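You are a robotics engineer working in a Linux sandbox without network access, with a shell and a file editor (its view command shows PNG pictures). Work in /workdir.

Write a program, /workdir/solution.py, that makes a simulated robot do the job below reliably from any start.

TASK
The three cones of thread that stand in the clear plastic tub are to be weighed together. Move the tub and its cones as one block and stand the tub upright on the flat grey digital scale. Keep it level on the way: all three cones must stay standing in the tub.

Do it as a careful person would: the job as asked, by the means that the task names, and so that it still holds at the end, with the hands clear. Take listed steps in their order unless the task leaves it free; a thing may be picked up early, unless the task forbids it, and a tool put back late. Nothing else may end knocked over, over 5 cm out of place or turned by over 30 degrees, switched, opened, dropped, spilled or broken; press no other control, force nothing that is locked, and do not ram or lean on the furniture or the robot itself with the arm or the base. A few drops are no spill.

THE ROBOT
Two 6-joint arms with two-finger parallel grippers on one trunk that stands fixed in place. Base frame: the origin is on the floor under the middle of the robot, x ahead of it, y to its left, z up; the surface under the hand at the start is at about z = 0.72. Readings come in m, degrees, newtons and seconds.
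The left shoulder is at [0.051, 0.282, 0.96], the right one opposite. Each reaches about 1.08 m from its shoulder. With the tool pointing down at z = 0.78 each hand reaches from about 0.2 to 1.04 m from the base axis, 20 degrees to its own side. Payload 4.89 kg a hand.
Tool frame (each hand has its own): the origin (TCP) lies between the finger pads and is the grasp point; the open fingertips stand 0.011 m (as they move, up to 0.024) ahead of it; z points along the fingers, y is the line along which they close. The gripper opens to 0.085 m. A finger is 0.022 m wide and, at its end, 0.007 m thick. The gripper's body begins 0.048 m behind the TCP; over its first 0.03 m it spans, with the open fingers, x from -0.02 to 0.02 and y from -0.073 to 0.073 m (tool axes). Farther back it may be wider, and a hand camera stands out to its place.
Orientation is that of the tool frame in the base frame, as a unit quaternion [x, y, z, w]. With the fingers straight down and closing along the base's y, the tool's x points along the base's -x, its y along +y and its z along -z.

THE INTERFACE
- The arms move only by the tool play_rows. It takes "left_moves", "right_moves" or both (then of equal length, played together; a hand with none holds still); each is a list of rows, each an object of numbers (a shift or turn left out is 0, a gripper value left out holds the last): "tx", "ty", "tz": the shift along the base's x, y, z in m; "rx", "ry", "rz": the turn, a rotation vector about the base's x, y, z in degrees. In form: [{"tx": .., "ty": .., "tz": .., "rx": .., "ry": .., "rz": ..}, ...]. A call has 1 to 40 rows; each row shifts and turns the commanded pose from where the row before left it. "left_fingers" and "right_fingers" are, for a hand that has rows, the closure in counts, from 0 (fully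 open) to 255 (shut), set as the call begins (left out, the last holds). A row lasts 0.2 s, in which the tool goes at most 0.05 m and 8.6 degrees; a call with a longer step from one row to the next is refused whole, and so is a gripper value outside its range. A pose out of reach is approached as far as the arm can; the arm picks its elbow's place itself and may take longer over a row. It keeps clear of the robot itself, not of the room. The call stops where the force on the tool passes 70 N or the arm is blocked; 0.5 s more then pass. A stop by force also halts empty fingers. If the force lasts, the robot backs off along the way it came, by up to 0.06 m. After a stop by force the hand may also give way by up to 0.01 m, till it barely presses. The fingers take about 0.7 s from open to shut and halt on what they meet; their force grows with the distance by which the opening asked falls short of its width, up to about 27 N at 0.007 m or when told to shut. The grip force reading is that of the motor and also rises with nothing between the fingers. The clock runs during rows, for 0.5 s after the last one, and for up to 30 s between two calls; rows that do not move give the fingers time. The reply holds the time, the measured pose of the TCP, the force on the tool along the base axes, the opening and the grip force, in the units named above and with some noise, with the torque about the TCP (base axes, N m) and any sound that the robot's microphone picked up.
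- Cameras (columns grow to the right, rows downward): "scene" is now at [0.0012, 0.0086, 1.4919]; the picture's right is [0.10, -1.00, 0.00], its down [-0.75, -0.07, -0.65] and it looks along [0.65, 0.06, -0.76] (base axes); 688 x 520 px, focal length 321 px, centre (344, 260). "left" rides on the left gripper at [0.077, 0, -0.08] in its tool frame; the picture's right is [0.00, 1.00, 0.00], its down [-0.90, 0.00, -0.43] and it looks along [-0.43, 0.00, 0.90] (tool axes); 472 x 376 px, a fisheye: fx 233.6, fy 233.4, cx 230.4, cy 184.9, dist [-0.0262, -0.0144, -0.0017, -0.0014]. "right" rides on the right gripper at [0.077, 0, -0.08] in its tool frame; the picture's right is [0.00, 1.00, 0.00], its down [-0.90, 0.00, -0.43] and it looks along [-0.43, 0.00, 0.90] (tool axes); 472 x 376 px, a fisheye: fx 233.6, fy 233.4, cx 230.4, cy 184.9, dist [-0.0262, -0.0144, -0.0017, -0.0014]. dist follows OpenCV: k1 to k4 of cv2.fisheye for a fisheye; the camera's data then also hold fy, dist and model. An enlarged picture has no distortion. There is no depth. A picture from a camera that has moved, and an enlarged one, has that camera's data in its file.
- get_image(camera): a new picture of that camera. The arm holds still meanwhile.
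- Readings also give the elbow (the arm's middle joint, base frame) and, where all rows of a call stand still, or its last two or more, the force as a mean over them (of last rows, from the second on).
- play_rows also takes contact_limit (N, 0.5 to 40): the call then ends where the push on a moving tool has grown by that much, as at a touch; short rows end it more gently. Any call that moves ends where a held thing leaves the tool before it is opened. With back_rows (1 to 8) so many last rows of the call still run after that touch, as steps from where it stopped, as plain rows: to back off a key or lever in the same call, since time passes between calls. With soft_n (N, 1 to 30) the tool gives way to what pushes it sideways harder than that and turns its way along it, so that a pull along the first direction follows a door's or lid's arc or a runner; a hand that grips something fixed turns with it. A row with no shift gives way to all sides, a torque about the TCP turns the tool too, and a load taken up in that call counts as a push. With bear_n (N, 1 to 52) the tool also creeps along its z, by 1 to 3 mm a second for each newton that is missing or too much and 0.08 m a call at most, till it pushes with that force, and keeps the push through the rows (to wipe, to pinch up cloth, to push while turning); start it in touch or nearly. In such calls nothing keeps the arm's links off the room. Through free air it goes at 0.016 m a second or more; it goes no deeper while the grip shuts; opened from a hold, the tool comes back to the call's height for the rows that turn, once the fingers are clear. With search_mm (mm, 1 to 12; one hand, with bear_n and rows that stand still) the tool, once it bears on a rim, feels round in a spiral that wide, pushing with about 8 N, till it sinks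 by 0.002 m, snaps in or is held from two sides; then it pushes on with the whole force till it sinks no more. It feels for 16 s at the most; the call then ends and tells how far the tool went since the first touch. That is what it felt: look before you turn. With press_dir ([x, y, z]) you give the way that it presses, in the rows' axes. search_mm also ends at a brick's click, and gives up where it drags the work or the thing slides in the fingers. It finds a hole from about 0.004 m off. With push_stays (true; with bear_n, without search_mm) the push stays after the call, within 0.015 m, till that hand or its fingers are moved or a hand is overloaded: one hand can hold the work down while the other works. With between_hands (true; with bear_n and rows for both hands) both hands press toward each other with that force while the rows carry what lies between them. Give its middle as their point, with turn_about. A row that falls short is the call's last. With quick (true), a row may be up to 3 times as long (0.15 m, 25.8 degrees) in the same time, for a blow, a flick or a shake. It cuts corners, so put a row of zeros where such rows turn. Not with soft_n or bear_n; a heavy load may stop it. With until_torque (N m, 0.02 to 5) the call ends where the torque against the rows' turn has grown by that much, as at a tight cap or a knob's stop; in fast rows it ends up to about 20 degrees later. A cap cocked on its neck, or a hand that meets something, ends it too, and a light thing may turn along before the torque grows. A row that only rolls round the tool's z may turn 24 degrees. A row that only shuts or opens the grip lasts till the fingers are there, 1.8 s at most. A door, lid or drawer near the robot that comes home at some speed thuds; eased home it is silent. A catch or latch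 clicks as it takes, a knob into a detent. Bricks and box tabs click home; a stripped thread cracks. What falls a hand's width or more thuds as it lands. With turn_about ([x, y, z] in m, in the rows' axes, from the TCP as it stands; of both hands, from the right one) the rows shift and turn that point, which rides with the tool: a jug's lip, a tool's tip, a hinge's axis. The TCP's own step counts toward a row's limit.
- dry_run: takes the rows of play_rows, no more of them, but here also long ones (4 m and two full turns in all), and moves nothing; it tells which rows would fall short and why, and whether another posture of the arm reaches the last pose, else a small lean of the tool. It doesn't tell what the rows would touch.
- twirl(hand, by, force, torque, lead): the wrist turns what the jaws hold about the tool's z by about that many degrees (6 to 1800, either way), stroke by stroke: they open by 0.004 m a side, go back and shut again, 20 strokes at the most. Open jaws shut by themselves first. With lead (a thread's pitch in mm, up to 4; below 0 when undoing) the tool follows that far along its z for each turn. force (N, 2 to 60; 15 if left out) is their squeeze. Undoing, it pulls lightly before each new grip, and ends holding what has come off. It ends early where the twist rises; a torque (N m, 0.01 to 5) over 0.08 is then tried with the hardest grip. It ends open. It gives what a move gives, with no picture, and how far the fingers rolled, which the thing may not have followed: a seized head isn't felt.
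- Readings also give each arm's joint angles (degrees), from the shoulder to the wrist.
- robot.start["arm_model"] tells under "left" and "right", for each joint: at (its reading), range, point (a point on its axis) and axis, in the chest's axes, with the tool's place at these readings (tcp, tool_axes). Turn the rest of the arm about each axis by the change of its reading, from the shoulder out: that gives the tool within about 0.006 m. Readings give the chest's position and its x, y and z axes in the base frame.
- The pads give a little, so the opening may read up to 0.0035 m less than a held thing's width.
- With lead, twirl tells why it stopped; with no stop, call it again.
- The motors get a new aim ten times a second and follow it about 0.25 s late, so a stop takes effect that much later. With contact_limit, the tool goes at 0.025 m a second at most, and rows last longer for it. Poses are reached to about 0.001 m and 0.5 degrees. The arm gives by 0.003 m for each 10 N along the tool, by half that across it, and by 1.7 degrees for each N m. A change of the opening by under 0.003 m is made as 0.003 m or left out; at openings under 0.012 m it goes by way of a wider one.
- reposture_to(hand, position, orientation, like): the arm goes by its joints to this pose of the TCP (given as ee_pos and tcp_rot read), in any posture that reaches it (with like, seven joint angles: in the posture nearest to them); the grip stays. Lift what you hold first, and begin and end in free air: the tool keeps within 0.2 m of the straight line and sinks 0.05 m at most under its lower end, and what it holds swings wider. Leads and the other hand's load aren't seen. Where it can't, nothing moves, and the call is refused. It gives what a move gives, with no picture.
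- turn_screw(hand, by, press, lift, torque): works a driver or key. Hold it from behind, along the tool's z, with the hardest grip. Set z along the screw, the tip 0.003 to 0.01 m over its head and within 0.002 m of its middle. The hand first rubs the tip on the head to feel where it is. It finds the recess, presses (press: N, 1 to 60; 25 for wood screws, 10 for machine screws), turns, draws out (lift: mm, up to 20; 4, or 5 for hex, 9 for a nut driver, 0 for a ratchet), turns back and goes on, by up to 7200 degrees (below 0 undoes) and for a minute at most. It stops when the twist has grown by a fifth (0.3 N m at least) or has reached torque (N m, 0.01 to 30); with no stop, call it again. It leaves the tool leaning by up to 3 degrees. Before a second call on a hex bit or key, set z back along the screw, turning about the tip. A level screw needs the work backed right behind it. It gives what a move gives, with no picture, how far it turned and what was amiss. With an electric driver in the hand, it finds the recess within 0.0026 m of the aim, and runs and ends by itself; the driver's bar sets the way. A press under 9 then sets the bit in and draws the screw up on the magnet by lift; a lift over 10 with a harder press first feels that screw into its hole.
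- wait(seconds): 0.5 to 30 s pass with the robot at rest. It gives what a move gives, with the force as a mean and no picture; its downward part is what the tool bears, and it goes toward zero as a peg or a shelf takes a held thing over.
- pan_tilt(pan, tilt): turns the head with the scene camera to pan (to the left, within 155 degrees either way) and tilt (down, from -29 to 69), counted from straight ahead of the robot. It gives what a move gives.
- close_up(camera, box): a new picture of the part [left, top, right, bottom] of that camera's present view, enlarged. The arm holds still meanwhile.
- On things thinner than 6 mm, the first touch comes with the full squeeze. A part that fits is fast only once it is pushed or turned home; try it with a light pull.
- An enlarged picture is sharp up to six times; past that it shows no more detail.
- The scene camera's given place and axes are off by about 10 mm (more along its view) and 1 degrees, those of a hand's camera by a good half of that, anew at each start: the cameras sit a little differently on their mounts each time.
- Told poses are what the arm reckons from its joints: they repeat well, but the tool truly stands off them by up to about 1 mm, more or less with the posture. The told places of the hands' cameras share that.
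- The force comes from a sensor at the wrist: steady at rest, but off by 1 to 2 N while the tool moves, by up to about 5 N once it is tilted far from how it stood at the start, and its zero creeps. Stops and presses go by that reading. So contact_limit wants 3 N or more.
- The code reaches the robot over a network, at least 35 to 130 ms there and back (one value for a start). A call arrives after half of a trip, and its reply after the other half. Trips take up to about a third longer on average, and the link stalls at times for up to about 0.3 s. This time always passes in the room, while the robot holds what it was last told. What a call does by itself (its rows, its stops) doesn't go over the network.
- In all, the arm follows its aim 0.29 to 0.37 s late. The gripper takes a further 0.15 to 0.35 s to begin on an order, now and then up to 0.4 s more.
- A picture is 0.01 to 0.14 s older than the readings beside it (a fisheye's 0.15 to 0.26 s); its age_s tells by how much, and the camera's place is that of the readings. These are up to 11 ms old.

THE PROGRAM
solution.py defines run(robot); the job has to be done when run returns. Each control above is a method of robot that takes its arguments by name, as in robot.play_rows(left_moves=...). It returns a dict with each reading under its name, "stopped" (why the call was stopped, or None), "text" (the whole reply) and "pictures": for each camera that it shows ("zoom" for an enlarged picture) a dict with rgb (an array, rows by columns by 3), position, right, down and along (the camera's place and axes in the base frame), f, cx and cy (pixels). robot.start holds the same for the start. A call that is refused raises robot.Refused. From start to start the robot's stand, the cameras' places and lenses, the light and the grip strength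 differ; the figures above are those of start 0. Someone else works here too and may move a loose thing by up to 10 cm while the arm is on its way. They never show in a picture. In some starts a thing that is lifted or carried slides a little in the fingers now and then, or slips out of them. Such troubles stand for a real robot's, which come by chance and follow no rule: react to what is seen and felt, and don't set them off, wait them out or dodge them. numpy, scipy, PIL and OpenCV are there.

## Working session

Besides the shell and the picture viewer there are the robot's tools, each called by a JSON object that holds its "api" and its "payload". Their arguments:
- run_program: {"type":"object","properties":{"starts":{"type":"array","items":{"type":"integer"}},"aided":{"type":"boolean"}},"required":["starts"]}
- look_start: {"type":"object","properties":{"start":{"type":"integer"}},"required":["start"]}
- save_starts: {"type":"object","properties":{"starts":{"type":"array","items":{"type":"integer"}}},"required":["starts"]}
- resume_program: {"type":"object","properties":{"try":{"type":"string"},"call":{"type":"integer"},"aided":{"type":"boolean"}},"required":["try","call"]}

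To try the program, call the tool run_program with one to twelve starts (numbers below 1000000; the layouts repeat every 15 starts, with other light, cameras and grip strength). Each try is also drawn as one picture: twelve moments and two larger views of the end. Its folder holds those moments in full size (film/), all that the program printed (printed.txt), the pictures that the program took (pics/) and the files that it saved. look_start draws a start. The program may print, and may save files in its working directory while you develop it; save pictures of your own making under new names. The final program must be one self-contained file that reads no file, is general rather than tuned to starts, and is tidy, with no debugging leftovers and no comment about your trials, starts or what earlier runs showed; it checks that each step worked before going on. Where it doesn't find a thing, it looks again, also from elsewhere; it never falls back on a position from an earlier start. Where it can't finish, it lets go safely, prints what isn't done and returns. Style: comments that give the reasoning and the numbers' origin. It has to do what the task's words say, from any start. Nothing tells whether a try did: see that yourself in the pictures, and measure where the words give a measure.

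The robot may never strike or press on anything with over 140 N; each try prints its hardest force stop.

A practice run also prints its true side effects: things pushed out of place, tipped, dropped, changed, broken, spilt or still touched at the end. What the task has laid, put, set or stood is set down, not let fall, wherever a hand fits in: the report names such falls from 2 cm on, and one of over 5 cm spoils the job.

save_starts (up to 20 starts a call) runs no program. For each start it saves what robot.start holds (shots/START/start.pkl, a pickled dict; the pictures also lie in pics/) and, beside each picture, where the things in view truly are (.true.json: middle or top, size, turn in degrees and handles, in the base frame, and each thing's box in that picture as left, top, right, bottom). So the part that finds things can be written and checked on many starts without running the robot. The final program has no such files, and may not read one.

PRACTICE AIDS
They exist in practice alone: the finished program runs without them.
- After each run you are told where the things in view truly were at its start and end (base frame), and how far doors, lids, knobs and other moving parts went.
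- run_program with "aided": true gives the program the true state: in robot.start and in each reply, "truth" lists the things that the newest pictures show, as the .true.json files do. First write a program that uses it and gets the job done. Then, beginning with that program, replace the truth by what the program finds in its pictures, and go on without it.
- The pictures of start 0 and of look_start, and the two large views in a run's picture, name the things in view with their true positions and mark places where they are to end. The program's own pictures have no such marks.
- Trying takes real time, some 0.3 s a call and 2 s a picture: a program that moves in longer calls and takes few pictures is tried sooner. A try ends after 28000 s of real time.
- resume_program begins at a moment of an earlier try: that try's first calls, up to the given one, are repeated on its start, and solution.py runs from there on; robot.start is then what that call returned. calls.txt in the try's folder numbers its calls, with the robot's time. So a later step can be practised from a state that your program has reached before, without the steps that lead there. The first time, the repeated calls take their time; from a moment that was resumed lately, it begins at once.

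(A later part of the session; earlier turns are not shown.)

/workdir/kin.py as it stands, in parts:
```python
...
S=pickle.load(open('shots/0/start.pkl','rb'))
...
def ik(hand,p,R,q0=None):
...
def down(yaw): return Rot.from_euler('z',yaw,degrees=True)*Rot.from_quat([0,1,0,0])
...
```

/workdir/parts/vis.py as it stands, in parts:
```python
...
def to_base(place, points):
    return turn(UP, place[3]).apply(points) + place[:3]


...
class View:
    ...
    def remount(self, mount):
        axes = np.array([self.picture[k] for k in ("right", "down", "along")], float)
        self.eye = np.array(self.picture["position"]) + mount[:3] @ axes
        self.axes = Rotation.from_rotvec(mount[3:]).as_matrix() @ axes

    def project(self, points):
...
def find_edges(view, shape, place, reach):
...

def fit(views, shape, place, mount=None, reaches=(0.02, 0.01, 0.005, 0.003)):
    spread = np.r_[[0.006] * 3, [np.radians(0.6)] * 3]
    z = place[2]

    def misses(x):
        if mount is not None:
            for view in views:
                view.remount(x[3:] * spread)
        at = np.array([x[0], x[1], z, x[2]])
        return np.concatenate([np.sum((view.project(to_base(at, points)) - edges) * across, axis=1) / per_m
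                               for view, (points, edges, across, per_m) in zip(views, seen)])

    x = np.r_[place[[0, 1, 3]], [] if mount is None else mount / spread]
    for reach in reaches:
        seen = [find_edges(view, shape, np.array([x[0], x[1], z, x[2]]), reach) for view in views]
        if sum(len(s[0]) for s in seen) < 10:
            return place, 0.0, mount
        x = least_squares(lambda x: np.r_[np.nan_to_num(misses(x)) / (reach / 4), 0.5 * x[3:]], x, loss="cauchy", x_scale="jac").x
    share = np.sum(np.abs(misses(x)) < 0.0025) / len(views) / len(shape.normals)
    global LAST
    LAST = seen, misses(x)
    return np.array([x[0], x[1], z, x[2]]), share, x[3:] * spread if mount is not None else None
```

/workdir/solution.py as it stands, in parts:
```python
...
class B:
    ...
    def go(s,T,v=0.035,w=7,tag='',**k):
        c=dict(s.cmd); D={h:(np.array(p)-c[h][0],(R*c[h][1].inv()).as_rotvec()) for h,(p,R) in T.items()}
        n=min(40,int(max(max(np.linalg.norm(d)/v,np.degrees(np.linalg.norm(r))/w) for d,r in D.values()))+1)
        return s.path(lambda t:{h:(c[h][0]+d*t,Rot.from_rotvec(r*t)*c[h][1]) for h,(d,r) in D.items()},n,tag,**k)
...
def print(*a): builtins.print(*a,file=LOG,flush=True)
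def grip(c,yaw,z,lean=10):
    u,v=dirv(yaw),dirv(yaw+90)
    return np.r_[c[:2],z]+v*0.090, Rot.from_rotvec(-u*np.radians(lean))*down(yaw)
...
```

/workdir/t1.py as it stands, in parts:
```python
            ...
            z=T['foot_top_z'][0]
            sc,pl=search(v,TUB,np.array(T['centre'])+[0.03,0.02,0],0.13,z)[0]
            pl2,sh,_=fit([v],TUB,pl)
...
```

View /tmp/a.png

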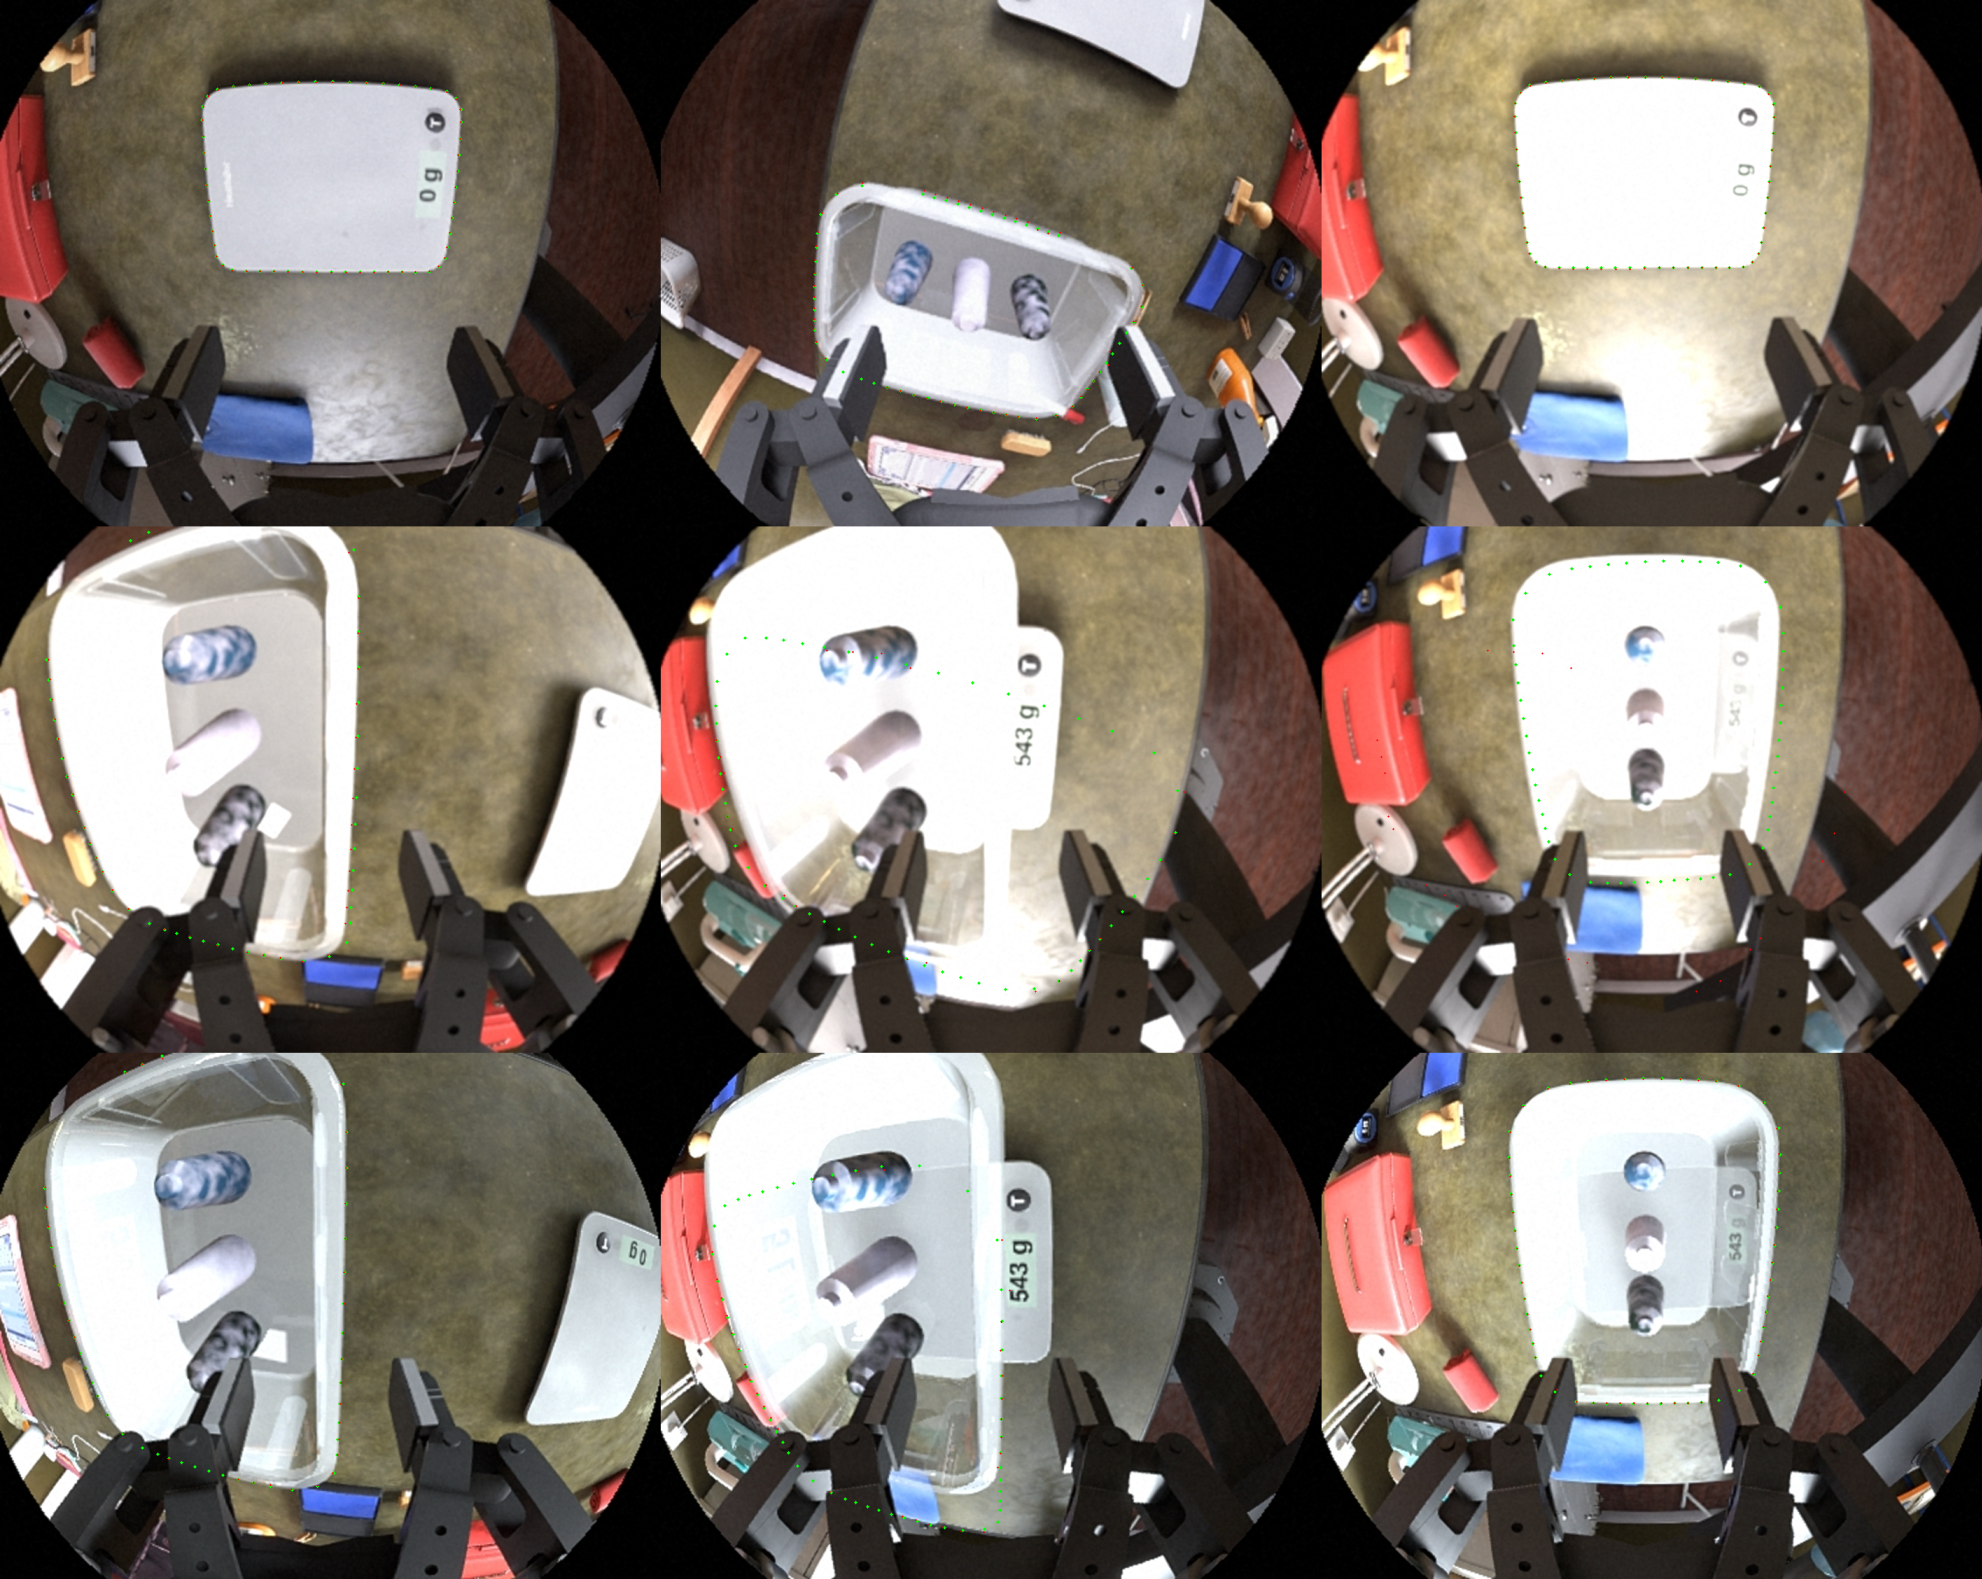

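```bash
cd /workdir && python - <<'E'
s=open('parts/vis.py').read()
s=s[:s.index('def fit(')]
s+='''def fit(views, shape, place, mount=None, reaches=(0.02, 0.01, 0.005, 0.003)):
    unit = np.r_[0.02, 0.02, 5.0, [] if mount is None else [0.006] * 3 + [np.radians(0.6)] * 3]
    origin = np.r_[place[[0, 1, 3]], np.zeros(len(unit) - 3)]

    def apply(x):
        values = origin + x * unit
        if mount is not None:
            for view in views:
                view.remount(values[3:])
        return np.array([values[0], values[1], place[2], values[2]])

    def misses(x):
        at = apply(x)
        return np.nan_to_num(np.concatenate([
            np.sum((view.project(to_base(at, points)) - edges) * across, axis=1) / per_m
            for view, (points, edges, across, per_m) in zip(views, seen)]), nan=1.0)

    x = np.zeros(len(unit))
    for reach in reaches:
        seen = [find_edges(view, shape, apply(x), reach) for view in views]
        for _ in range(4):
            miss = misses(x)
            slopes = np.array([(misses(x + 1e-4 * step) - miss) / 1e-4 for step in np.eye(len(x))])
            weighted = slopes / (1 + (2.5 * miss / reach) ** 2) ** 2 / 0.002 ** 2
            x -= np.linalg.solve(weighted @ slopes.T + np.eye(len(x)), weighted @ miss + x)
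    share = np.sum(np.abs(misses(x)) < 0.0025) / len(views) / len(shape.normals)
    global LAST
    LAST = seen, misses(x)
    return apply(x), share, (x * unit)[3:]
'''
open('parts/vis.py','w').write(s)
E
sed -i "s/sc,pl=search(v,TUB,np.array(T\['centre'\])+\[0.03,0.02,0\],0.13,z)\[0\]/sc,pl=search(v,TUB,np.array(T['centre'])+[0.033,0.026,0],0.13,z)[0] if r['tag'] in ('tubview','end') else (0,np.r_[np.array(T['centre'][:2])+[0.003,-0.004],z,T['yaw']+1])/" t1.py; python t1.py
```

```text
1 scale 0.99 0.99 [-1.   1.   0.6] share 1.00 mount [-2.6 -0.9  1. ] [0.2 0.3 0.2] rms 0.31 0.1s
     tubview 0.94 [-7. -4.  3.] [-0.   1.   0.7] share 0.68 rms 0.34
     tubview 0.66 [-7.  6.  3.] [-0.8  2.1  0.7] share 0.86 rms 0.16
     hover 0.00 [ 3. -4.  1.] [-6.   2.9  0.7] share 0.39 rms 0.63
     out 0.00 [ 3. -4.  1.] [ 3. -4.  1.] share 0.00 rms nan
     end 0.17 [-67. 116. -87.] [-61.8 122.7 -86.9] share 0.20 rms 0.97
3 scale 0.99 0.97 [ 0.2  0.  -0.1] share 1.00 mount [ 4.   0.4 -5.4] [-0. -0. -0.] rms 0.03 0.1s
     tubview 0.98 [-7. -4. -3.] [ 0.2 -1.7 -0.2] share 0.96 rms 0.27
     tubview 0.95 [-7. -4.  3.] [-0.3 -0.5  0.2] share 0.95 rms 0.32
     hover 0.00 [ 3. -4.  1.] [-1.1  1.1  0. ] share 0.75 rms 0.17
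     out 0.00 [ 3. -4.  1.] [-0.6  0.1  0.4] share 0.66 rms 0.35
     end 0.78 [-7.  6. -3.] [0.2 0.7 0.3] share 0.96 rms 0.27
5 scale 0.92 0.98 [-0.   0.9  0.1] share 1.00 mount [ 2.5  0.  -2.3] [-0.2  0.1  0.1] rms 0.29 0.2s
     tubview 0.90 [-7. -4.  3.] [ 1.1 -1.9  0. ] share 0.95 rms 0.31
     tubview 0.91 [-7. -4. -3.] [ 0.  -0.2  0.2] share 0.93 rms 0.02
     hover 0.00 [ 3. -4.  1.] [-0.2  1.6  0.2] share 0.64 rms 0.31
     out 0.00 [ 3. -4.  1.] [-0.4  0.7  0.2] share 0.68 rms 0.47
     end 0.74 [-7.  6.  3.] [-1.3 -0.7  0.7] share 0.95 rms 0.68
7 scale 0.97 0.99 [-0.3  1.  -0.2] share 1.00 mount [-5.2 -1.5  1.6] [0.1 0.6 0.2] rms 0.29 0.2s
     tubview 0.93 [-7. -4.  3.] [-2.1  1.1 -0.5] share 0.66 rms 0.45
     tubview 0.66 [-7. -4. -3.] [-1.1  0.5 -0.2] share 0.84 rms 0.44
     hover 0.00 [ 3. -4.  1.] [-8.8 -1.  -0.1] share 0.36 rms 0.33
     out 0.00 [ 3. -4.  1.] [ 3. -4.  1.] share 0.00 rms nan
     end 0.20 [-97. 136.  -3.] [-105.1  129.3   -3.8] share 0.18 rms 0.37
9 scale 0.98 0.99 [0.1 1.1 0. ] share 1.00 mount [-3.1  1.2  2.6] [ 0.2 -0.   0. ] rms 0.28 0.1s
     tubview 0.96 [-7. -4.  3.] [ 0.5 -0.6  0.1] share 1.00 rms 0.26
     tubview 0.90 [3. 6. 3.] [-0.9  1.4  0.3] share 0.88 rms 0.13
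     hover 0.00 [ 3. -4.  1.] [-4.5  0.8  0.6] share 0.66 rms 0.69
     out 0.00 [ 3. -4.  1.] [-0.7 -3.2 -0.4] share 0.48 rms 0.34
     end 0.78 [-7.  6.  2.] [-0.6 -0.4 -0.4] share 0.95 rms 0.60
11 scale 0.98 0.99 [-0.8  1.1  0.1] share 1.00 mount [0.  0.2 3.1] [0.1 0.1 0. ] rms 0.33 0.2s
     tubview 0.98 [-7. -4.  3.] [ 0.4 -2.8  0.2] share 1.00 rms 0.50
     tubview 0.90 [3. 6. 3.] [-0.3  0.   0.5] share 0.95 rms 0.29
     hover 0.00 [ 3. -4.  1.] [-1.2  1.4  0.2] share 0.70 rms 0.39
     out 0.00 [ 3. -4.  1.] [-0.8 -0.2  0.4] share 0.62 rms 0.65
     end 0.77 [-7.  6. -3.] [-1.2 -0.4  0.4] share 0.93 rms 0.51
numpy/_core/fromnumeric.py:3860: RuntimeWarning: Mean of empty slice.
  return _methods._mean(a, axis=axis, dtype=dtype,
numpy/_core/_methods.py:144: RuntimeWarning: invalid value encountered in scalar divide
  ret = ret.dtype.type(ret / rcount)
```

```bash
cd /workdir && sed -n 20,30p runs/009_start3/calls.txt | cut -c1-260; python - <<'E'
from kin import *
def dirv(a): return np.array([np.cos(np.radians(a)),np.sin(np.radians(a)),0])
u,v=dirv(45),dirv(135)
for name,c in (('far',[0.948,-0.113]),('far+.1x',[1.048,-0.113]),('far+.1u',[1.019,-0.042]),('far+.1v',[0.877,-0.042])):
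  for back in (0,0.10,0.17,0.2):
    row=[]
    for off in (0,0.03,0.06,0.09,0.12,0.15):
        R=Rot.from_rotvec(-u*np.radians(10))*down(45); g=np.r_[c,0.786]+v*0.09-u*off-R.apply([0,0,back])
        q,e=ik('right',g,R); row.append('%5.1f/%2.0f'%(q[3],e*1000))
    print(name,back,row)
print(S['arm_model']['right']['range'])
E
```

```text
20 30.4 s play_rows
21 32.5 s play_rows
22 32.6 s get_image
23 32.7 s close_up
24 32.8 s get_image
25 34.4 s play_rows
26 34.4 s get_image
27 34.5 s close_up
28 34.6 s get_image
29 37.6 s play_rows
30 37.7 s get_image
far 0 [' 33.7/ 0', ' 45.6/ 0', ' 55.0/ 0', ' 63.2/ 0', ' 70.4/ 0', ' 77.0/ 0']
far 0.1 [' 29.6/ 0', ' 42.5/ 0', ' 52.4/ 0', ' 60.7/ 0', ' 68.1/ 0', ' 74.8/ 0']
far 0.17 [' 21.3/ 0', ' 36.9/ 0', ' 47.7/ 0', ' 56.6/ 0', ' 64.2/ 0', ' 71.1/ 0']
far 0.2 [' 14.6/ 0', ' 33.4/ 0', ' 44.9/ 0', ' 54.1/ 0', ' 61.9/ 0', ' 68.9/ 0']
far+.1x 0 ['  2.0/44', '  2.0/22', '  2.2/ 0', ' 30.2/ 0', ' 42.7/ 0', ' 52.3/ 0']
far+.1x 0.1 ['  2.0/48', '  2.0/26', '  2.0/ 5', ' 26.5/ 0', ' 40.0/ 0', ' 50.1/ 0']
far+.1x 0.17 ['  2.0/55', '  2.0/34', '  2.0/13', ' 17.8/ 0', ' 34.6/ 0', ' 45.7/ 0']
far+.1x 0.2 ['  2.0/60', '  2.0/39', '  2.0/18', '  9.8/ 0', ' 31.1/ 0', ' 42.9/ 0']
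far+.1u 0 ['  2.0/48', '  2.0/25', '  2.0/ 3', ' 28.4/ 0', ' 41.8/ 0', ' 51.9/ 0']
far+.1u 0.1 ['  2.0/53', '  2.0/31', '  2.0/ 9', ' 23.5/ 0', ' 38.5/ 0', ' 49.2/ 0']
far+.1u 0.17 ['  2.0/61', '  2.0/39', '  2.0/18', ' 11.8/ 0', ' 32.3/ 0', ' 44.3/ 0']
far+.1u 0.2 ['  2.0/66', '  2.0/45', '  2.0/23', '  2.0/ 2', ' 28.3/ 0', ' 41.3/ 0']
far+.1v 0 [' 44.7/ 0', ' 54.6/ 0', ' 63.1/ 0', ' 70.6/ 0', ' 77.5/ 0', ' 83.9/ 0']
far+.1v 0.1 [' 40.7/ 0', ' 51.2/ 0', ' 60.0/ 0', ' 67.7/ 0', ' 74.7/ 0', ' 81.2/ 0']
far+.1v 0.17 [' 34.1/ 0', ' 45.9/ 0', ' 55.3/ 0', ' 63.3/ 0', ' 70.5/ 0', ' 77.1/ 0']
far+.1v 0.2 [' 29.9/ 0', ' 42.7/ 0', ' 52.5/ 0', ' 60.8/ 0', ' 68.2/ 0', ' 74.8/ 0']
[[-170.0, 170.0], [-95.0, 112.0], [0.0, 0.0], [2.0, 164.0], [-66.0, 273.0], [-170.0, 170.0], [-175.0, 175.0]]
```

```bash
cd /workdir && cat > main.py <<'E'
"""Stand the tub with its three cones of thread on the digital scale.

The head camera finds the tub and the scale roughly, the right hand's camera
exactly. The right hand takes the tub by the middle of a long wall, so deep
that the palm lies on the rim: held that way it hangs level. It is carried
just clear of the table and of the scale, in short steps with a check of the
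hold after each, and stood crosswise on the pan, which leaves the display and
the tare button free.

A place is [x, y, z, yaw]: the middle of a thing's foot in the base frame (m)
and the heading of its long axis (degrees).
"""
import numpy as np
from scipy.ndimage import (gaussian_filter, gaussian_filter1d, map_coordinates,
                           maximum_filter, maximum_filter1d)
from scipy.spatial.transform import Rotation

UP = np.array([0.0, 0.0, 1.0])
TABLE_Z = 0.72  # the surface height that the task gives

# Measures of the things in m; outlines are (length, width, corner radius).
TUB_RIM, TUB_FOOT, TUB_HEIGHT = (0.291, 0.211, 0.045), (0.235, 0.150, 0.030), 0.112
SCALE_PLATE, SCALE_HEIGHT = (0.220, 0.170, 0.020), 0.018
# From the scale's middle, with x pointing away from the display.
PAN = np.array([0.018, 0.0, SCALE_HEIGHT])
BUTTON = np.array([-0.086, -0.056, SCALE_HEIGHT + 0.003])

# The grip, in the tub's frame. The walls flare by 10 degrees and the fingers
# lie along them; the palm is 0.046 above the TCP when it meets the rim.
WALL_LEAN = 10.0
GRIP_POINT = np.array([0.0, 0.090, TUB_HEIGHT - 0.046])
SAG = 2.0  # degrees that the wrist and the pads give under the tub's 0.5 N m
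AJAR = 100  # closure for a 0.052 gap: wide of the rim, still short of the cones
HOVER, LOOK = 0.10, 0.17  # back from the grip: tips clear of the rim; whole tub in view

# The foot's clearance while carried. It is small so that a tub that slips has
# no height to fall from, and larger at the scale, which a 4 N nudge would shift.
OVER_TABLE, OVER_SCALE = 0.012, 0.016
LINE_UP = 0.245  # from the pan: half the tub's foot, half the scale and 0.04 between


class Trouble(Exception):
    """A step did not work out; the message says which."""


# ---------------------------------------------------------------- geometry

def heading(yaw):
    return np.array([np.cos(np.radians(yaw)), np.sin(np.radians(yaw)), 0.0])


def turn(axis, degrees):
    return Rotation.from_rotvec(np.asarray(axis) * degrees, degrees=True)


def pointing_down(yaw):
    """Fingers straight down; the hand's camera looks on towards the heading yaw."""
    return turn(UP, yaw) * Rotation.from_quat([0, 1, 0, 0])


def to_base(place, points):
    return turn(UP, place[3]).apply(points) + place[:3]


def to_local(place, points):
    return turn(UP, -place[3]).apply(np.asarray(points) - place[:3])


def same_place(a, b, metres, degrees):
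    """Outlines look the same after a half turn, so yaws are compared modulo 180."""
    return np.linalg.norm(a[:2] - b[:2]) < metres and abs((a[3] - b[3] + 90) % 180 - 90) < degrees


def near_side_yaw(yaw):
    """Of the tub's two yaws, the one whose +y wall faces the robot or its left."""
    return (yaw + 20) % 180 - 20


def hand_pose(tub, back=0.0, inwards=0.0, lean=0.0):
    """The pose that grips the tub's +y wall.

    It is drawn back along the fingers by back, shifted along the wall towards
    the robot by inwards and leant outwards by lean degrees more than the wall.
    """
    along = heading(tub[3])
    rotation = turn(along, -WALL_LEAN - lean) * pointing_down(tub[3])
    shift = -inwards * np.sign(along @ tub[:3]) * along - rotation.apply([0, 0, back])
    return to_base(tub, GRIP_POINT) + shift, rotation


class Shape:
    """A box with rounded corners, as points round its top and its foot."""

    def __init__(self, top, foot, height):
        self.height = height
        signs, normals = [], []
        for quarter in range(4):
            out, along = heading(90 * quarter), heading(90 * quarter + 90)
            for share in np.linspace(-0.9, 0.9, 13 if quarter % 2 else 9):
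                signs.append(out + share * along)
                normals.append(out)
            for angle in (15, 45, 75):
                signs.append(out + along)
                normals.append(heading(90 * quarter + angle))
        self.normals = np.array(normals)
        self.top, self.foot = (
            np.array(signs) * [length / 2 - radius, width / 2 - radius, 0] + radius * self.normals
            for length, width, radius in (top, foot))
        self.top[:, 2] = height
        flare = np.sum((self.top - self.foot) * self.normals, axis=1)
        self.wall_normals = self.normals * height - np.outer(flare, UP)

    def silhouette(self, place, eye):
        """The outline seen from eye: the foot where a wall faces it, else the top."""
        facing = np.sum((to_local(place, eye) - self.top) * self.wall_normals, axis=1) > 0
        return np.where(facing[:, None], self.foot, self.top)


TUB = Shape(TUB_RIM, TUB_FOOT, TUB_HEIGHT)
SCALE = Shape(SCALE_PLATE, SCALE_PLATE, SCALE_HEIGHT)


def gap_to_scale(scale, points):
    """The least distance of the points from the scale's plate; below 0 over it."""
    beyond = np.abs(to_local(scale, points)[..., :2]) - np.array(SCALE_PLATE[:2]) / 2
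    return beyond.max(axis=-1).min()


# ------------------------------------------------------------------ vision

class View:
    """A picture with its camera. mount corrects the camera's told place and axes."""

    def __init__(self, picture, mount=np.zeros(6)):
        self.picture = picture
        # The weakest channel is high only for pale, colourless things such as
        # the tub and the scale; the offset keeps noise in the dark from counting.
        self.pale = picture["rgb"].min(axis=2) + 12.0
        self.remount(mount)

    def remount(self, mount):
        axes = np.array([self.picture[name] for name in ("right", "down", "along")], float)
        self.eye = np.array(self.picture["position"]) + mount[:3] @ axes
        self.axes = Rotation.from_rotvec(mount[3:]).as_matrix() @ axes

    def project(self, points):
        """Pixels of base-frame points; NaN for those that the lens does not see."""
        lens = self.picture
        x, y, z = np.moveaxis((points - self.eye) @ self.axes.T, -1, 0)
        if lens.get("model") == "fisheye":
            radius = np.hypot(x, y) + 1e-9
            angle = np.arctan2(radius, z)
            gain = angle * np.polyval(np.r_[lens["dist"][::-1], 1], angle ** 2) / radius
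            gain = np.where(angle < 1.0, gain, np.nan)  # the image circle ends at about 1 rad
        else:
            gain = 1 / np.where(z > 0.01, z, np.nan)
        return np.stack([lens["cx"] + lens["f"] * gain * x,
                         lens["cy"] + lens.get("fy", lens["f"]) * gain * y], axis=-1)

    def paleness(self, pixels):
        pixels = np.nan_to_num(pixels, nan=-9.0) - 0.5
        return map_coordinates(self.pale, [pixels[..., 1], pixels[..., 0]], order=1, cval=np.nan)

    def paleness_at(self, points):
        return self.paleness(self.project(points))


def search(view, shape, centre, span):
    """Rough places of a pale shape within span of centre, as (score, place), best first.

    Every place on a 0.01 m, 6 degree grid scores from -1 to 1 by how much of
    its outline is paler just inside than just outside. Ratios are compared, so
    the light's strength does not matter.
    """
    cell, band, z = 0.005, 0.01, centre[2]
    inner = int(span / cell)
    pad = int((np.linalg.norm(shape.top[:, :2], axis=1).max() + band) / cell) + 2
    ticks = np.arange(-inner - pad, inner + pad + 1) * cell
    xs, ys = np.meshgrid(centre[0] + ticks, centre[1] + ticks, indexing="ij")
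    foot_plan, top_plan = (
        gaussian_filter(np.log(view.paleness_at(np.dstack([xs, ys, np.full_like(xs, level)]))), 0.7)
        for level in (z, z + shape.height))

    def shifted(plan, offset):
        i, j = np.rint(offset[:2] / cell).astype(int) + pad
        return plan[i:i + 2 * inner + 1:2, j:j + 2 * inner + 1:2]

    xs, ys = shifted(xs, np.zeros(2)), shifted(ys, np.zeros(2))
    yaws = np.arange(0.0, 180.0, 6.0)
    scores = np.zeros(yaws.shape + xs.shape)
    for score, yaw in zip(scores, yaws):
        parts = (shape.foot, shape.top, shape.normals, shape.wall_normals)
        for foot, top, normal, wall in zip(*map(turn(UP, yaw).apply, parts)):
            facing = (view.eye - top - z * UP) @ wall > xs * wall[0] + ys * wall[1]
            steps = [shifted(plan, point - band * normal) - shifted(plan, point + band * normal)
                     for plan, point in ((foot_plan, foot), (top_plan, top))]
            score += np.nan_to_num(np.tanh(np.where(facing, *steps) / 0.3))
    best, best_yaw = scores.max(axis=0) / len(shape.normals), yaws[scores.argmax(axis=0)]
    peaks = sorted(zip(*np.nonzero(best == maximum_filter(best, 9))), key=lambda at: -best[at])
    return [(best[at], np.array([xs[at], ys[at], z, best_yaw[at]])) for at in peaks[:3]]


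def find_edges(view, shape, place, reach):
    """For each outline point, the pale-to-dark edge within about reach (m) of it.

    Gives the points that have one, the edges' pixels and the outward
    directions in the picture, scaled so that they turn pixels into metres.
    """
    points = shape.silhouette(place, view.eye)
    pixels, ahead, outside = (view.project(to_base(place, points + 0.001 * step))
                              for step in (0, np.cross(UP, shape.normals), shape.normals))
    along = (ahead - pixels) / np.linalg.norm(ahead - pixels, axis=1, keepdims=True)
    across = along[:, ::-1] * [1, -1]
    pixels_per_m = np.sum(across * (outside - pixels), axis=1, keepdims=True) / 0.001
    across, pixels_per_m = across * np.sign(pixels_per_m), np.abs(pixels_per_m)

    offsets = np.arange(-30, 30.1, 0.25)
    lines = pixels[:, None] + offsets[:, None] * across[:, None]
    profiles = np.mean([view.paleness(lines + k * along[:, None]) for k in range(-2, 3)], axis=0)
    # The fall per pixel, in units of the grain, which grows with the root of the brightness.
    fall = np.nan_to_num(-4 * gaussian_filter1d(profiles, 3, order=1) / np.sqrt(profiles))
    window = np.maximum(reach * pixels_per_m, 2.5)
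    peaks = (fall == maximum_filter1d(fall, 3)) & (np.abs(offsets) <= window)
    merit = np.where(peaks, fall * np.exp(-0.5 * (offsets / window) ** 2), 0)
    found = merit.max(axis=1) > 0.3
    edges = pixels + offsets[merit.argmax(axis=1), None] * across
    return points[found], edges[found], (across / pixels_per_m)[found]


def fit(views, shape, place, calibrate=False):
    """Pull a rough place onto the edges in the views.

    Gives the place, the share of the outline that lies on an edge and, with
    calibrate, the correction of the mount of the one camera that took the views.
    """
    # The unknowns count in units of their expected error: that of the search
    # for x, y and yaw, that which the task names for a hand camera's mount.
    unit = np.array([0.02, 0.02, 5.0] + calibrate * ([0.006] * 3 + [np.radians(0.6)] * 3))

    def placed(unknowns):
        change = unknowns * unit
        if calibrate:
            for view in views:
                view.remount(change[3:])
        return place + [change[0], change[1], 0, change[2]]

    def misses(unknowns):
        at = placed(unknowns)
        return np.nan_to_num(np.concatenate([
            np.sum((view.project(to_base(at, points)) - edges) * outward, axis=1)
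            for view, (points, edges, outward) in zip(views, seen)]), nan=1.0)

    unknowns, steps = np.zeros(len(unit)), np.eye(len(unit))
    for reach in (0.02, 0.01, 0.005, 0.003):
        seen = [find_edges(view, shape, placed(unknowns), reach) for view in views]
        for _ in range(4):
            # Gauss-Newton; an edge is good to 0.002 m, and far ones (clutter) lose their say.
            miss = misses(unknowns)
            slopes = np.array([(misses(unknowns + 1e-4 * step) - miss) / 1e-4 for step in steps])
            weighted = slopes / (0.002 * (1 + (2.5 * miss / reach) ** 2)) ** 2
            unknowns -= np.linalg.solve(weighted @ slopes.T + steps, weighted @ miss + unknowns)
    share = np.sum(np.abs(misses(unknowns)) < 0.003) / (len(views) * len(shape.normals))
    return placed(unknowns), share, (unknowns * unit)[3:]


def find_button(view, scale, span):
    """The tare button's middle, if it shows within span of where it belongs, else None."""
    ticks = np.arange(-span, span, 0.001)
    spots = to_base(scale, BUTTON + [[x, y, 0] for x in ticks for y in ticks])
    ring = np.array([heading(angle) for angle in range(0, 360, 20)])
    # A dark disc of radius 0.009 with a white letter in its middle, pale all round.
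    disc, plate = (view.paleness_at(spots[:, None] + radius * ring) for radius in (0.0065, 0.012))
    contrast = np.nan_to_num(1 - np.percentile(disc, 70, axis=1) / np.percentile(plate, 10, axis=1))
    return spots[contrast.argmax()] if contrast.max() > 0.15 else None


def count_standing_cones(view, tub):
    return 3


# --------------------------------------------------------------------- arms

class Arm:
    """Straight moves of one hand to poses in the base frame."""

    def __init__(self, robot, side):
        self.robot, self.side, self.reading = robot, side, robot.start
        self.aim = self.pose()  # rows count from the commanded pose, so it is kept here

    def read(self, name):
        return np.array(self.reading[f"{self.side}_{name}"])

    def pose(self):
        return self.read("ee_pos"), Rotation.from_quat(self.read("tcp_rot"))

    def way_to(self, pose):
        return pose[0] - self.aim[0], (pose[1] * self.aim[1].inv()).as_rotvec(degrees=True)

    def rows(self, shift, spin, count):
        row = dict(zip(("tx", "ty", "tz", "rx", "ry", "rz"), map(float, np.r_[shift, spin] / count)))
        return {f"{self.side}_moves": [row] * count}

    def can_reach(self, pose):
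        reply = self.robot.dry_run(**self.rows(*self.way_to(pose), 1))
        return "hand would fall short" not in reply["text"]

    def move(self, pose, step=0.035, touch=None):
        """Go to pose by step (m) a row. True if a touch of that many newtons ended it early."""
        shift, spin = self.way_to(pose)
        count = min(40, int(max(np.linalg.norm(shift) / step, np.linalg.norm(spin) / 7)) + 1)
        limit = {"contact_limit": touch} if touch else {}
        self.reading = self.robot.play_rows(**self.rows(shift, spin, count), **limit)
        stopped, reached = bool(self.reading["stopped"]), self.pose()
        done = np.clip((reached[0] - self.aim[0]) @ shift / (shift @ shift + 1e-12), 0, 1) if stopped else 1
        self.aim = self.aim[0] + done * shift, turn(spin, done) * self.aim[1]
        # The tub's load bends the arm by up to 0.003 m and 2 degrees; more is a shortfall.
        shift, spin = self.way_to(reached)
        if np.linalg.norm(shift) > 0.008 or np.linalg.norm(spin) > 5:
            self.aim = reached
            raise Trouble(f"the {self.side} hand did not get where it was sent")
        return stopped

    def fingers(self, closure):
        self.reading = self.robot.play_rows(
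            **{f"{self.side}_moves": [{}] * 3, f"{self.side}_fingers": int(np.clip(closure, 0, 255))})

    def load(self):
        """The force and the torque on the tool at rest, in the tool's own axes."""
        self.reading = self.robot.wait(seconds=0.6)
        return self.pose()[1].inv().apply([self.read("force"), self.read("wrist_torque")])

    def park(self):
        """High up and to its own side, out of the other arm's and the head camera's way."""
        self.move((np.array([0.42, 0.36, 1.05] if self.side == "left" else [0.55, -0.40, 1.05]),
                   pointing_down(0)))


# ---------------------------------------------------------------------- job

class Job:
    def __init__(self, robot):
        self.robot = robot
        self.arm = Arm(robot, "right")
        self.mount = np.zeros(6)  # correction of the right hand's camera
        self.scale = None  # its yaw points away from the display
        self.head_error = None  # what the head camera's place for the scale is off by
        self.tub = None  # where it stands or is held, level
        self.at_wall = False  # whether the fingers are down beside the tub's wall
        self.unloaded = self.seated_opening = None  # the readings that a hold is judged by

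    # Finding things.

    def picture(self, camera):
        picture = self.robot.get_image(camera=camera)["pictures"][camera]
        return View(picture, self.mount) if camera == "right" else View(picture)

    def sightings(self, shape):
        """Likely places of a thing in the head camera, which turns on if none of them holds."""
        for pan in (None, 0, -35, 35):
            self.arm.park()
            if pan is not None:
                self.robot.pan_tilt(pan=pan, tilt=45)
            # The square ahead of the robot that the hands can work in.
            for score, place in search(self.picture("scene"), shape, [0.7, 0.0, TABLE_Z], 0.55):
                if score > 0.55:
                    yield place

    def scale_from_head(self, near):
        """The scale's place as the head camera has it, or None where it is hidden."""
        view = self.picture("scene")
        place, share, _ = fit([view], SCALE, search(view, SCALE, near, 0.13)[0][1])
        place[3] = near[3] + (place[3] - near[3] + 90) % 180 - 90
        return place if share > 0.6 else None

    def measure_scale(self, rough):
        """Measure the scale and the hand camera's mount together; False if no scale is there.

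        The wrist turns by half a circle between the views, so that the mount's
        error, over 0.01 m on the table, shows with opposite signs.
        """
        views = []
        for yaw, aside in ((135, 0.03), (45, 0.0), (-45, -0.03)):
            # From 0.21 m up the scale fills the picture above the fingers.
            pose = rough[:3] + [0, aside, 0.21] + 0.02 * heading(yaw), pointing_down(yaw)
            if not self.arm.can_reach(pose):
                return False
            self.arm.move(pose)
            views.append(self.picture("right"))
        place, share, mount = fit(views, SCALE, search(views[1], SCALE, rough, 0.06)[0][1], True)
        ends = [end for end in (place, place + [0, 0, 0, 180])
                if sum(find_button(view, end, 0.005) is not None for view in views) >= 2]
        if share < 0.75 or len(ends) != 1:
            return False
        self.scale, self.mount = ends[0], mount
        return True

    def find_scale(self):
        for rough in self.sightings(SCALE):
            if self.measure_scale(rough):
                # The head camera keeps watch on the scale from here on. Its
                # error can be taken only if the scale has stayed put meanwhile.
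                self.arm.park()
                seen = self.scale_from_head(self.scale)
                if seen is not None and same_place(seen, rough, 0.02, 8):
                    self.head_error = seen - self.scale
                    return
                self.scale = None
        raise Trouble("the scale was not found")

    def watch_scale(self):
        seen = self.scale_from_head(self.scale + self.head_error)
        if seen is not None and not same_place(seen - self.head_error, self.scale, 0.008, 4):
            print("The scale has been moved; following it.")
            self.scale = seen - self.head_error

    def standing(self, place):
        """That place of the tub, at the height of what lies under its middle."""
        on_scale = gap_to_scale(self.scale, place[:3]) < 0
        return np.array([place[0], place[1], TABLE_Z + on_scale * SCALE_HEIGHT, near_side_yaw(place[3])])

    def measure_tub(self, rough):
        """Measure the tub from above its wall. Gives the view, or None if no tub is there."""
        for _ in range(3):
            rough = self.standing(rough)
            poses = (hand_pose(rough, LOOK, inwards) for inwards in np.arange(0, 0.2, 0.04))
            pose = next(filter(self.arm.can_reach, poses), None)
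            if pose is None:
                return None
            self.arm.move(pose)
            view = self.picture("right")
            place, share, _ = fit([view], TUB, search(view, TUB, rough, 0.13)[0][1])
            if share > 0.55 and same_place(place, rough, 0.02, 8):
                self.tub = self.standing(place)
                return view
            if share < 0.35:
                return None
            rough = place  # seen from off to one side: look again from the proper spot
        return None

    def find_tub(self):
        view = None if self.tub is None else self.measure_tub(self.tub)
        if view is None:
            view = next(filter(None, map(self.measure_tub, self.sightings(TUB))), None)
        if view is None:
            raise Trouble("the tub was not found")
        return view

    # Taking hold and letting go.

    def seat(self, inwards=0.0):
        """Sink along the wall till the palm meets the rim; False if it is not met there."""
        for _ in range(3):  # the sensor's wander can end a move early, so it is taken up again
            touched = self.arm.move(hand_pose(self.tub, -0.008, inwards), step=0.002, touch=3)
            if self.arm.aim[0][2] - hand_pose(self.tub)[0][2] < 0.003:
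                return touched
        return False

    def take_hold(self, inwards):
        self.arm.fingers(AJAR)
        self.arm.move(hand_pose(self.tub, HOVER, inwards))
        place, share, _ = fit([self.picture("right")], TUB, self.tub)
        if share < 0.35 or not same_place(place, self.tub, 0.01, 4):
            raise Trouble("the tub is no longer where it was seen")
        self.unloaded = self.arm.load()
        self.at_wall = True
        if self.arm.move(hand_pose(self.tub, 0.012, inwards), step=0.005, touch=4) or not self.seat(inwards):
            raise Trouble("the hand did not seat on the tub's rim")
        self.arm.fingers(255)
        self.seated_opening = self.arm.read("opening")
        if not 0.008 < self.seated_opening < 0.016:  # the wall reads 0.012
            raise Trouble("the fingers did not close on the tub's wall")

    def let_go(self, inwards=0.0):
        """Stand the tub on what is under it, open and draw the hand out."""
        self.tub = self.standing(self.tub)
        # 8 N is the tub's 5.3 N handed over and a light push: then the whole foot is down.
        self.arm.move(hand_pose(self.tub, -0.004, inwards), step=0.003, touch=8)
        # After a slide the rim's lip lies on the outer pad, which would drag the tub
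        # as it opens. So loosen by 0.008 m (3000 counts a metre) and sink to full depth first.
        self.arm.fingers(255 - 3000 * (self.arm.read("opening") + 0.008))
        self.seat(inwards)
        self.arm.fingers(AJAR)
        self.draw_out()

    def draw_out(self):
        start, rotation = self.arm.aim
        clear = self.tub[2] + GRIP_POINT[2] + HOVER
        out = start - rotation.apply([0, 0, clear - start[2]]), rotation
        for closure in (AJAR, AJAR - 30, AJAR - 50):
            if closure != AJAR:  # something caught: back down a little and open wider
                self.arm.move((self.arm.aim[0] - 0.004 * UP, rotation), step=0.002, touch=4)
                self.arm.fingers(closure)
            if not self.arm.move(out, step=0.005, touch=3):
                self.at_wall = False
                return
        raise Trouble("the hand is caught on the tub's rim")

    # Carrying.

    def goal(self):
        return np.r_[to_base(self.scale, PAN), near_side_yaw(self.scale[3] + 90)]

    def gap(self, tub):
        return gap_to_scale(self.scale, to_base(tub, TUB.foot))

    def next_place(self):
        """One step on: turn crosswise, line up beside the scale, then in along the long axis.

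        That way the foot never passes over the button. None once over the pan.
        """
        goal, place = self.goal(), self.tub.copy()
        along, across = to_local(goal, place[:3])[:2]
        low = place[2] < TABLE_Z + SCALE_HEIGHT
        if abs(goal[3] - place[3]) > 0.1:
            place[3] += np.clip(goal[3] - place[3], -23, 23)
        elif np.hypot(along, across) > 0.001:
            stop = np.clip(along, -LINE_UP, LINE_UP) if abs(across) > 0.001 else 0
            way = (to_base(goal, [stop, 0, 0]) - place[:3])[:2]
            # Steps at the scale are short: a slip within one can shift it by 0.02 m at most.
            place[:2] += way * min(1, (0.045 if self.gap(place) > 0.06 else 0.02) / np.linalg.norm(way))
        else:
            return None
        if self.gap(place) < 0.03 and low:
            return np.r_[self.tub[:2], TABLE_Z + SCALE_HEIGHT + OVER_SCALE, self.tub[3]]
        return place

    def feel_hold(self):
        """How far the tub has rolled in the fingers (degrees) and whether it hangs free."""
        force, torque = self.arm.aim[1].apply(self.arm.load() - self.unloaded)
        opening = self.arm.read("opening")
        if opening < 0.006:
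            raise Trouble("the tub has slipped out of the fingers")
        # A wall that rolls pries the pads apart, by 0.0003 m a degree.
        roll = max(0.0, opening - self.seated_opening) / 0.0003
        # Hanging free, the weight acts at the tub's middle, 0.09 m from the grip;
        # once the far edge rests on something, that lever shrinks to a third or less.
        weight, moment = -force[2], torque @ heading(self.tub[3])
        return roll, weight > 2 and moment > 0.06 * weight

    def carry(self):
        """Carry the held tub towards the pan, till it is there or needs a fresh grip."""
        place = self.tub + (OVER_TABLE if self.gap(self.tub) > 0.03 else OVER_SCALE) * np.r_[UP, 0]
        lean, lift, halts = SAG, 0.0, 0
        while place is not None:
            position, rotation = hand_pose(place, lean=lean)
            # No stop by force on the way up, where the weight itself would count as a touch.
            rising = position[2] + lift > self.arm.aim[0][2] + 0.002
            halted = self.arm.move((position + lift * UP, rotation), step=0.005, touch=None if rising else 4)
            position, rotation = self.arm.aim
            yaw = (rotation * pointing_down(0).inv()).as_euler("ZXY", degrees=True)[0]
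            self.tub = np.r_[(position - turn(UP, yaw).apply(GRIP_POINT))[:2], place[2], yaw]

            roll, hangs_free = self.feel_hold()
            halts = halts + 1 if halted else 0
            if halts > 3:
                raise Trouble("something is in the tub's way")
            if roll > 1.5 or not hangs_free:
                if self.gap(self.tub) > 0.005 or same_place(self.tub, self.goal(), 0.04, 10):
                    print("The tub has slid in the fingers; setting it down.")
                    return
                # Half over the scale it cannot be stood level: right it in the hand instead.
                if not hangs_free and lift < 0.035 or SAG + roll > lean + 1.5:
                    lean, lift = max(lean, SAG + min(roll, 12)), lift + 0.007
                    continue
            if 0 < self.gap(self.tub) < 0.1:
                self.watch_scale()
            place = self.next_place()

    # The whole job.

    def is_placed(self, view):
        """Whether the tub in that view stands crosswise on the middle of the pan."""
        if self.gap(self.tub) > 0:
            return False
        # The tub hides most of the scale, but the button tells if it has been shifted.
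        button = find_button(view, self.scale, 0.03)
        if button is not None:
            self.scale[:2] += (button - to_base(self.scale, BUTTON))[:2]
        return same_place(self.tub, self.goal(), 0.012, 8)

    def move_tub(self):
        """Grip the tub once and bring it as far as that grip allows."""
        inwards = next((d for d in (0.0, 0.04, 0.075, 0.09)
                        if self.arm.can_reach(hand_pose(self.tub, HOVER, d))), None)
        if inwards is None:
            raise Trouble("the tub is out of reach")
        self.take_hold(inwards)
        if inwards:
            # Held off its middle it would tip, so it is only drawn nearer along the table.
            self.tub[:3] += hand_pose(self.tub, inwards=inwards + 0.02)[0] - hand_pose(self.tub)[0]
            self.arm.move(hand_pose(self.tub, inwards=inwards), step=0.004, touch=10)
        else:
            self.carry()
        self.let_go(inwards)

    def run(self):
        Arm(self.robot, "left").park()
        self.find_scale()
        for _ in range(15):
            view = self.find_tub()
            if self.is_placed(view):
                cones = count_standing_cones(view, self.tub)
                print(f"The tub stands on the scale; {cones} of 3 cones are seen standing in it.")
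                return
            try:
                self.move_tub()
            except Trouble as trouble:
                print(f"Trying again: {trouble}.")
                self.get_clear()
        raise Trouble("the tub would not stay in the grip")

    def get_clear(self):
        if self.at_wall and self.arm.read("opening") < 0.03:
            self.let_go()
        elif self.at_wall:
            self.draw_out()


def run(robot):
    job = Job(robot)
    try:
        job.run()
    except (Trouble, robot.Refused) as trouble:
        print(f"Not done, the tub is not known to stand on the scale: {trouble}.")
    try:
        job.get_clear()
        job.arm.park()
    except (Trouble, robot.Refused) as trouble:
        print(f"The right hand could not be taken clear: {trouble}.")
E
cat > wrap.py <<'E'


# ---- development logging
import json as _json, functools as _ft
_LOG = open("log.txt", "w")
def _log(*a):
    import builtins
    builtins.print(*a, file=_LOG, flush=True)
def print(*a):
    import builtins
    builtins.print(*a); _log("PRINT", *a)
def _fmt(x):
    if isinstance(x, np.ndarray): return np.array2string(x, precision=4, suppress_small=True, max_line_width=200)
    if isinstance(x, (tuple, list)): return "(" + ", ".join(map(_fmt, x)) + ")"
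    if isinstance(x, float): return "%.3f" % x
    return str(x)
def _trace(f, name):
    @_ft.wraps(f)
    def g(*a, **k):
        r = f(*a, **k); _log("   ", name, "->", _fmt(r if name != "search" else r[:2])); return r
    return g
for _n in ("fit", "search", "find_button", "count_standing_cones"):
    globals()[_n] = _trace(globals()[_n], _n)
Job.feel_hold = _trace(Job.feel_hold, "feel")
class _Robot:
    def __init__(s, r): s._r = r; s.n = 0
    def __getattr__(s, name):
        f = getattr(s._r, name)
        if name not in ("play_rows", "wait", "get_image", "dry_run", "pan_tilt"): return f
        def g(**k):
            r = f(**k); s.n += 1
            if name in ("play_rows", "wait"):
                _log(s.n, name[:4], r["time_s"], "STOP" if r["stopped"] else "-", *[r["right_" + q] for q in ("ee_pos", "force", "wrist_torque", "opening", "gripper_force")], {q: v for q, v in k.items() if "moves" not in q and q != "seconds"} or "")
                extra = [l[:110] for l in r["text"].split("\n") if not l.startswith(("time_s", "left_", "right_", "chest", "head", "right joints", "left joints")) and "changed by as much" not in l]
                if extra: _log("   !!", extra)
            elif name == "dry_run": _log(s.n, "dry", r["text"][:100].replace("\n", " "))
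            else: _log(s.n, name, k)
            for t in r.get("truth", []) if name == "get_image" else []:
                if t["name"] in ("closet tub", "parcel scale"): _log("      truth", t["name"], t["centre"], t["yaw"], t["tilt"], t["foot_top_z"])
            return r
        return g
_run = run
def run(robot):
    _run(_Robot(robot))
E
cat main.py wrap.py > solution.py; python -c "import ast;ast.parse(open('solution.py').read())"
```

```text
(no output)
```

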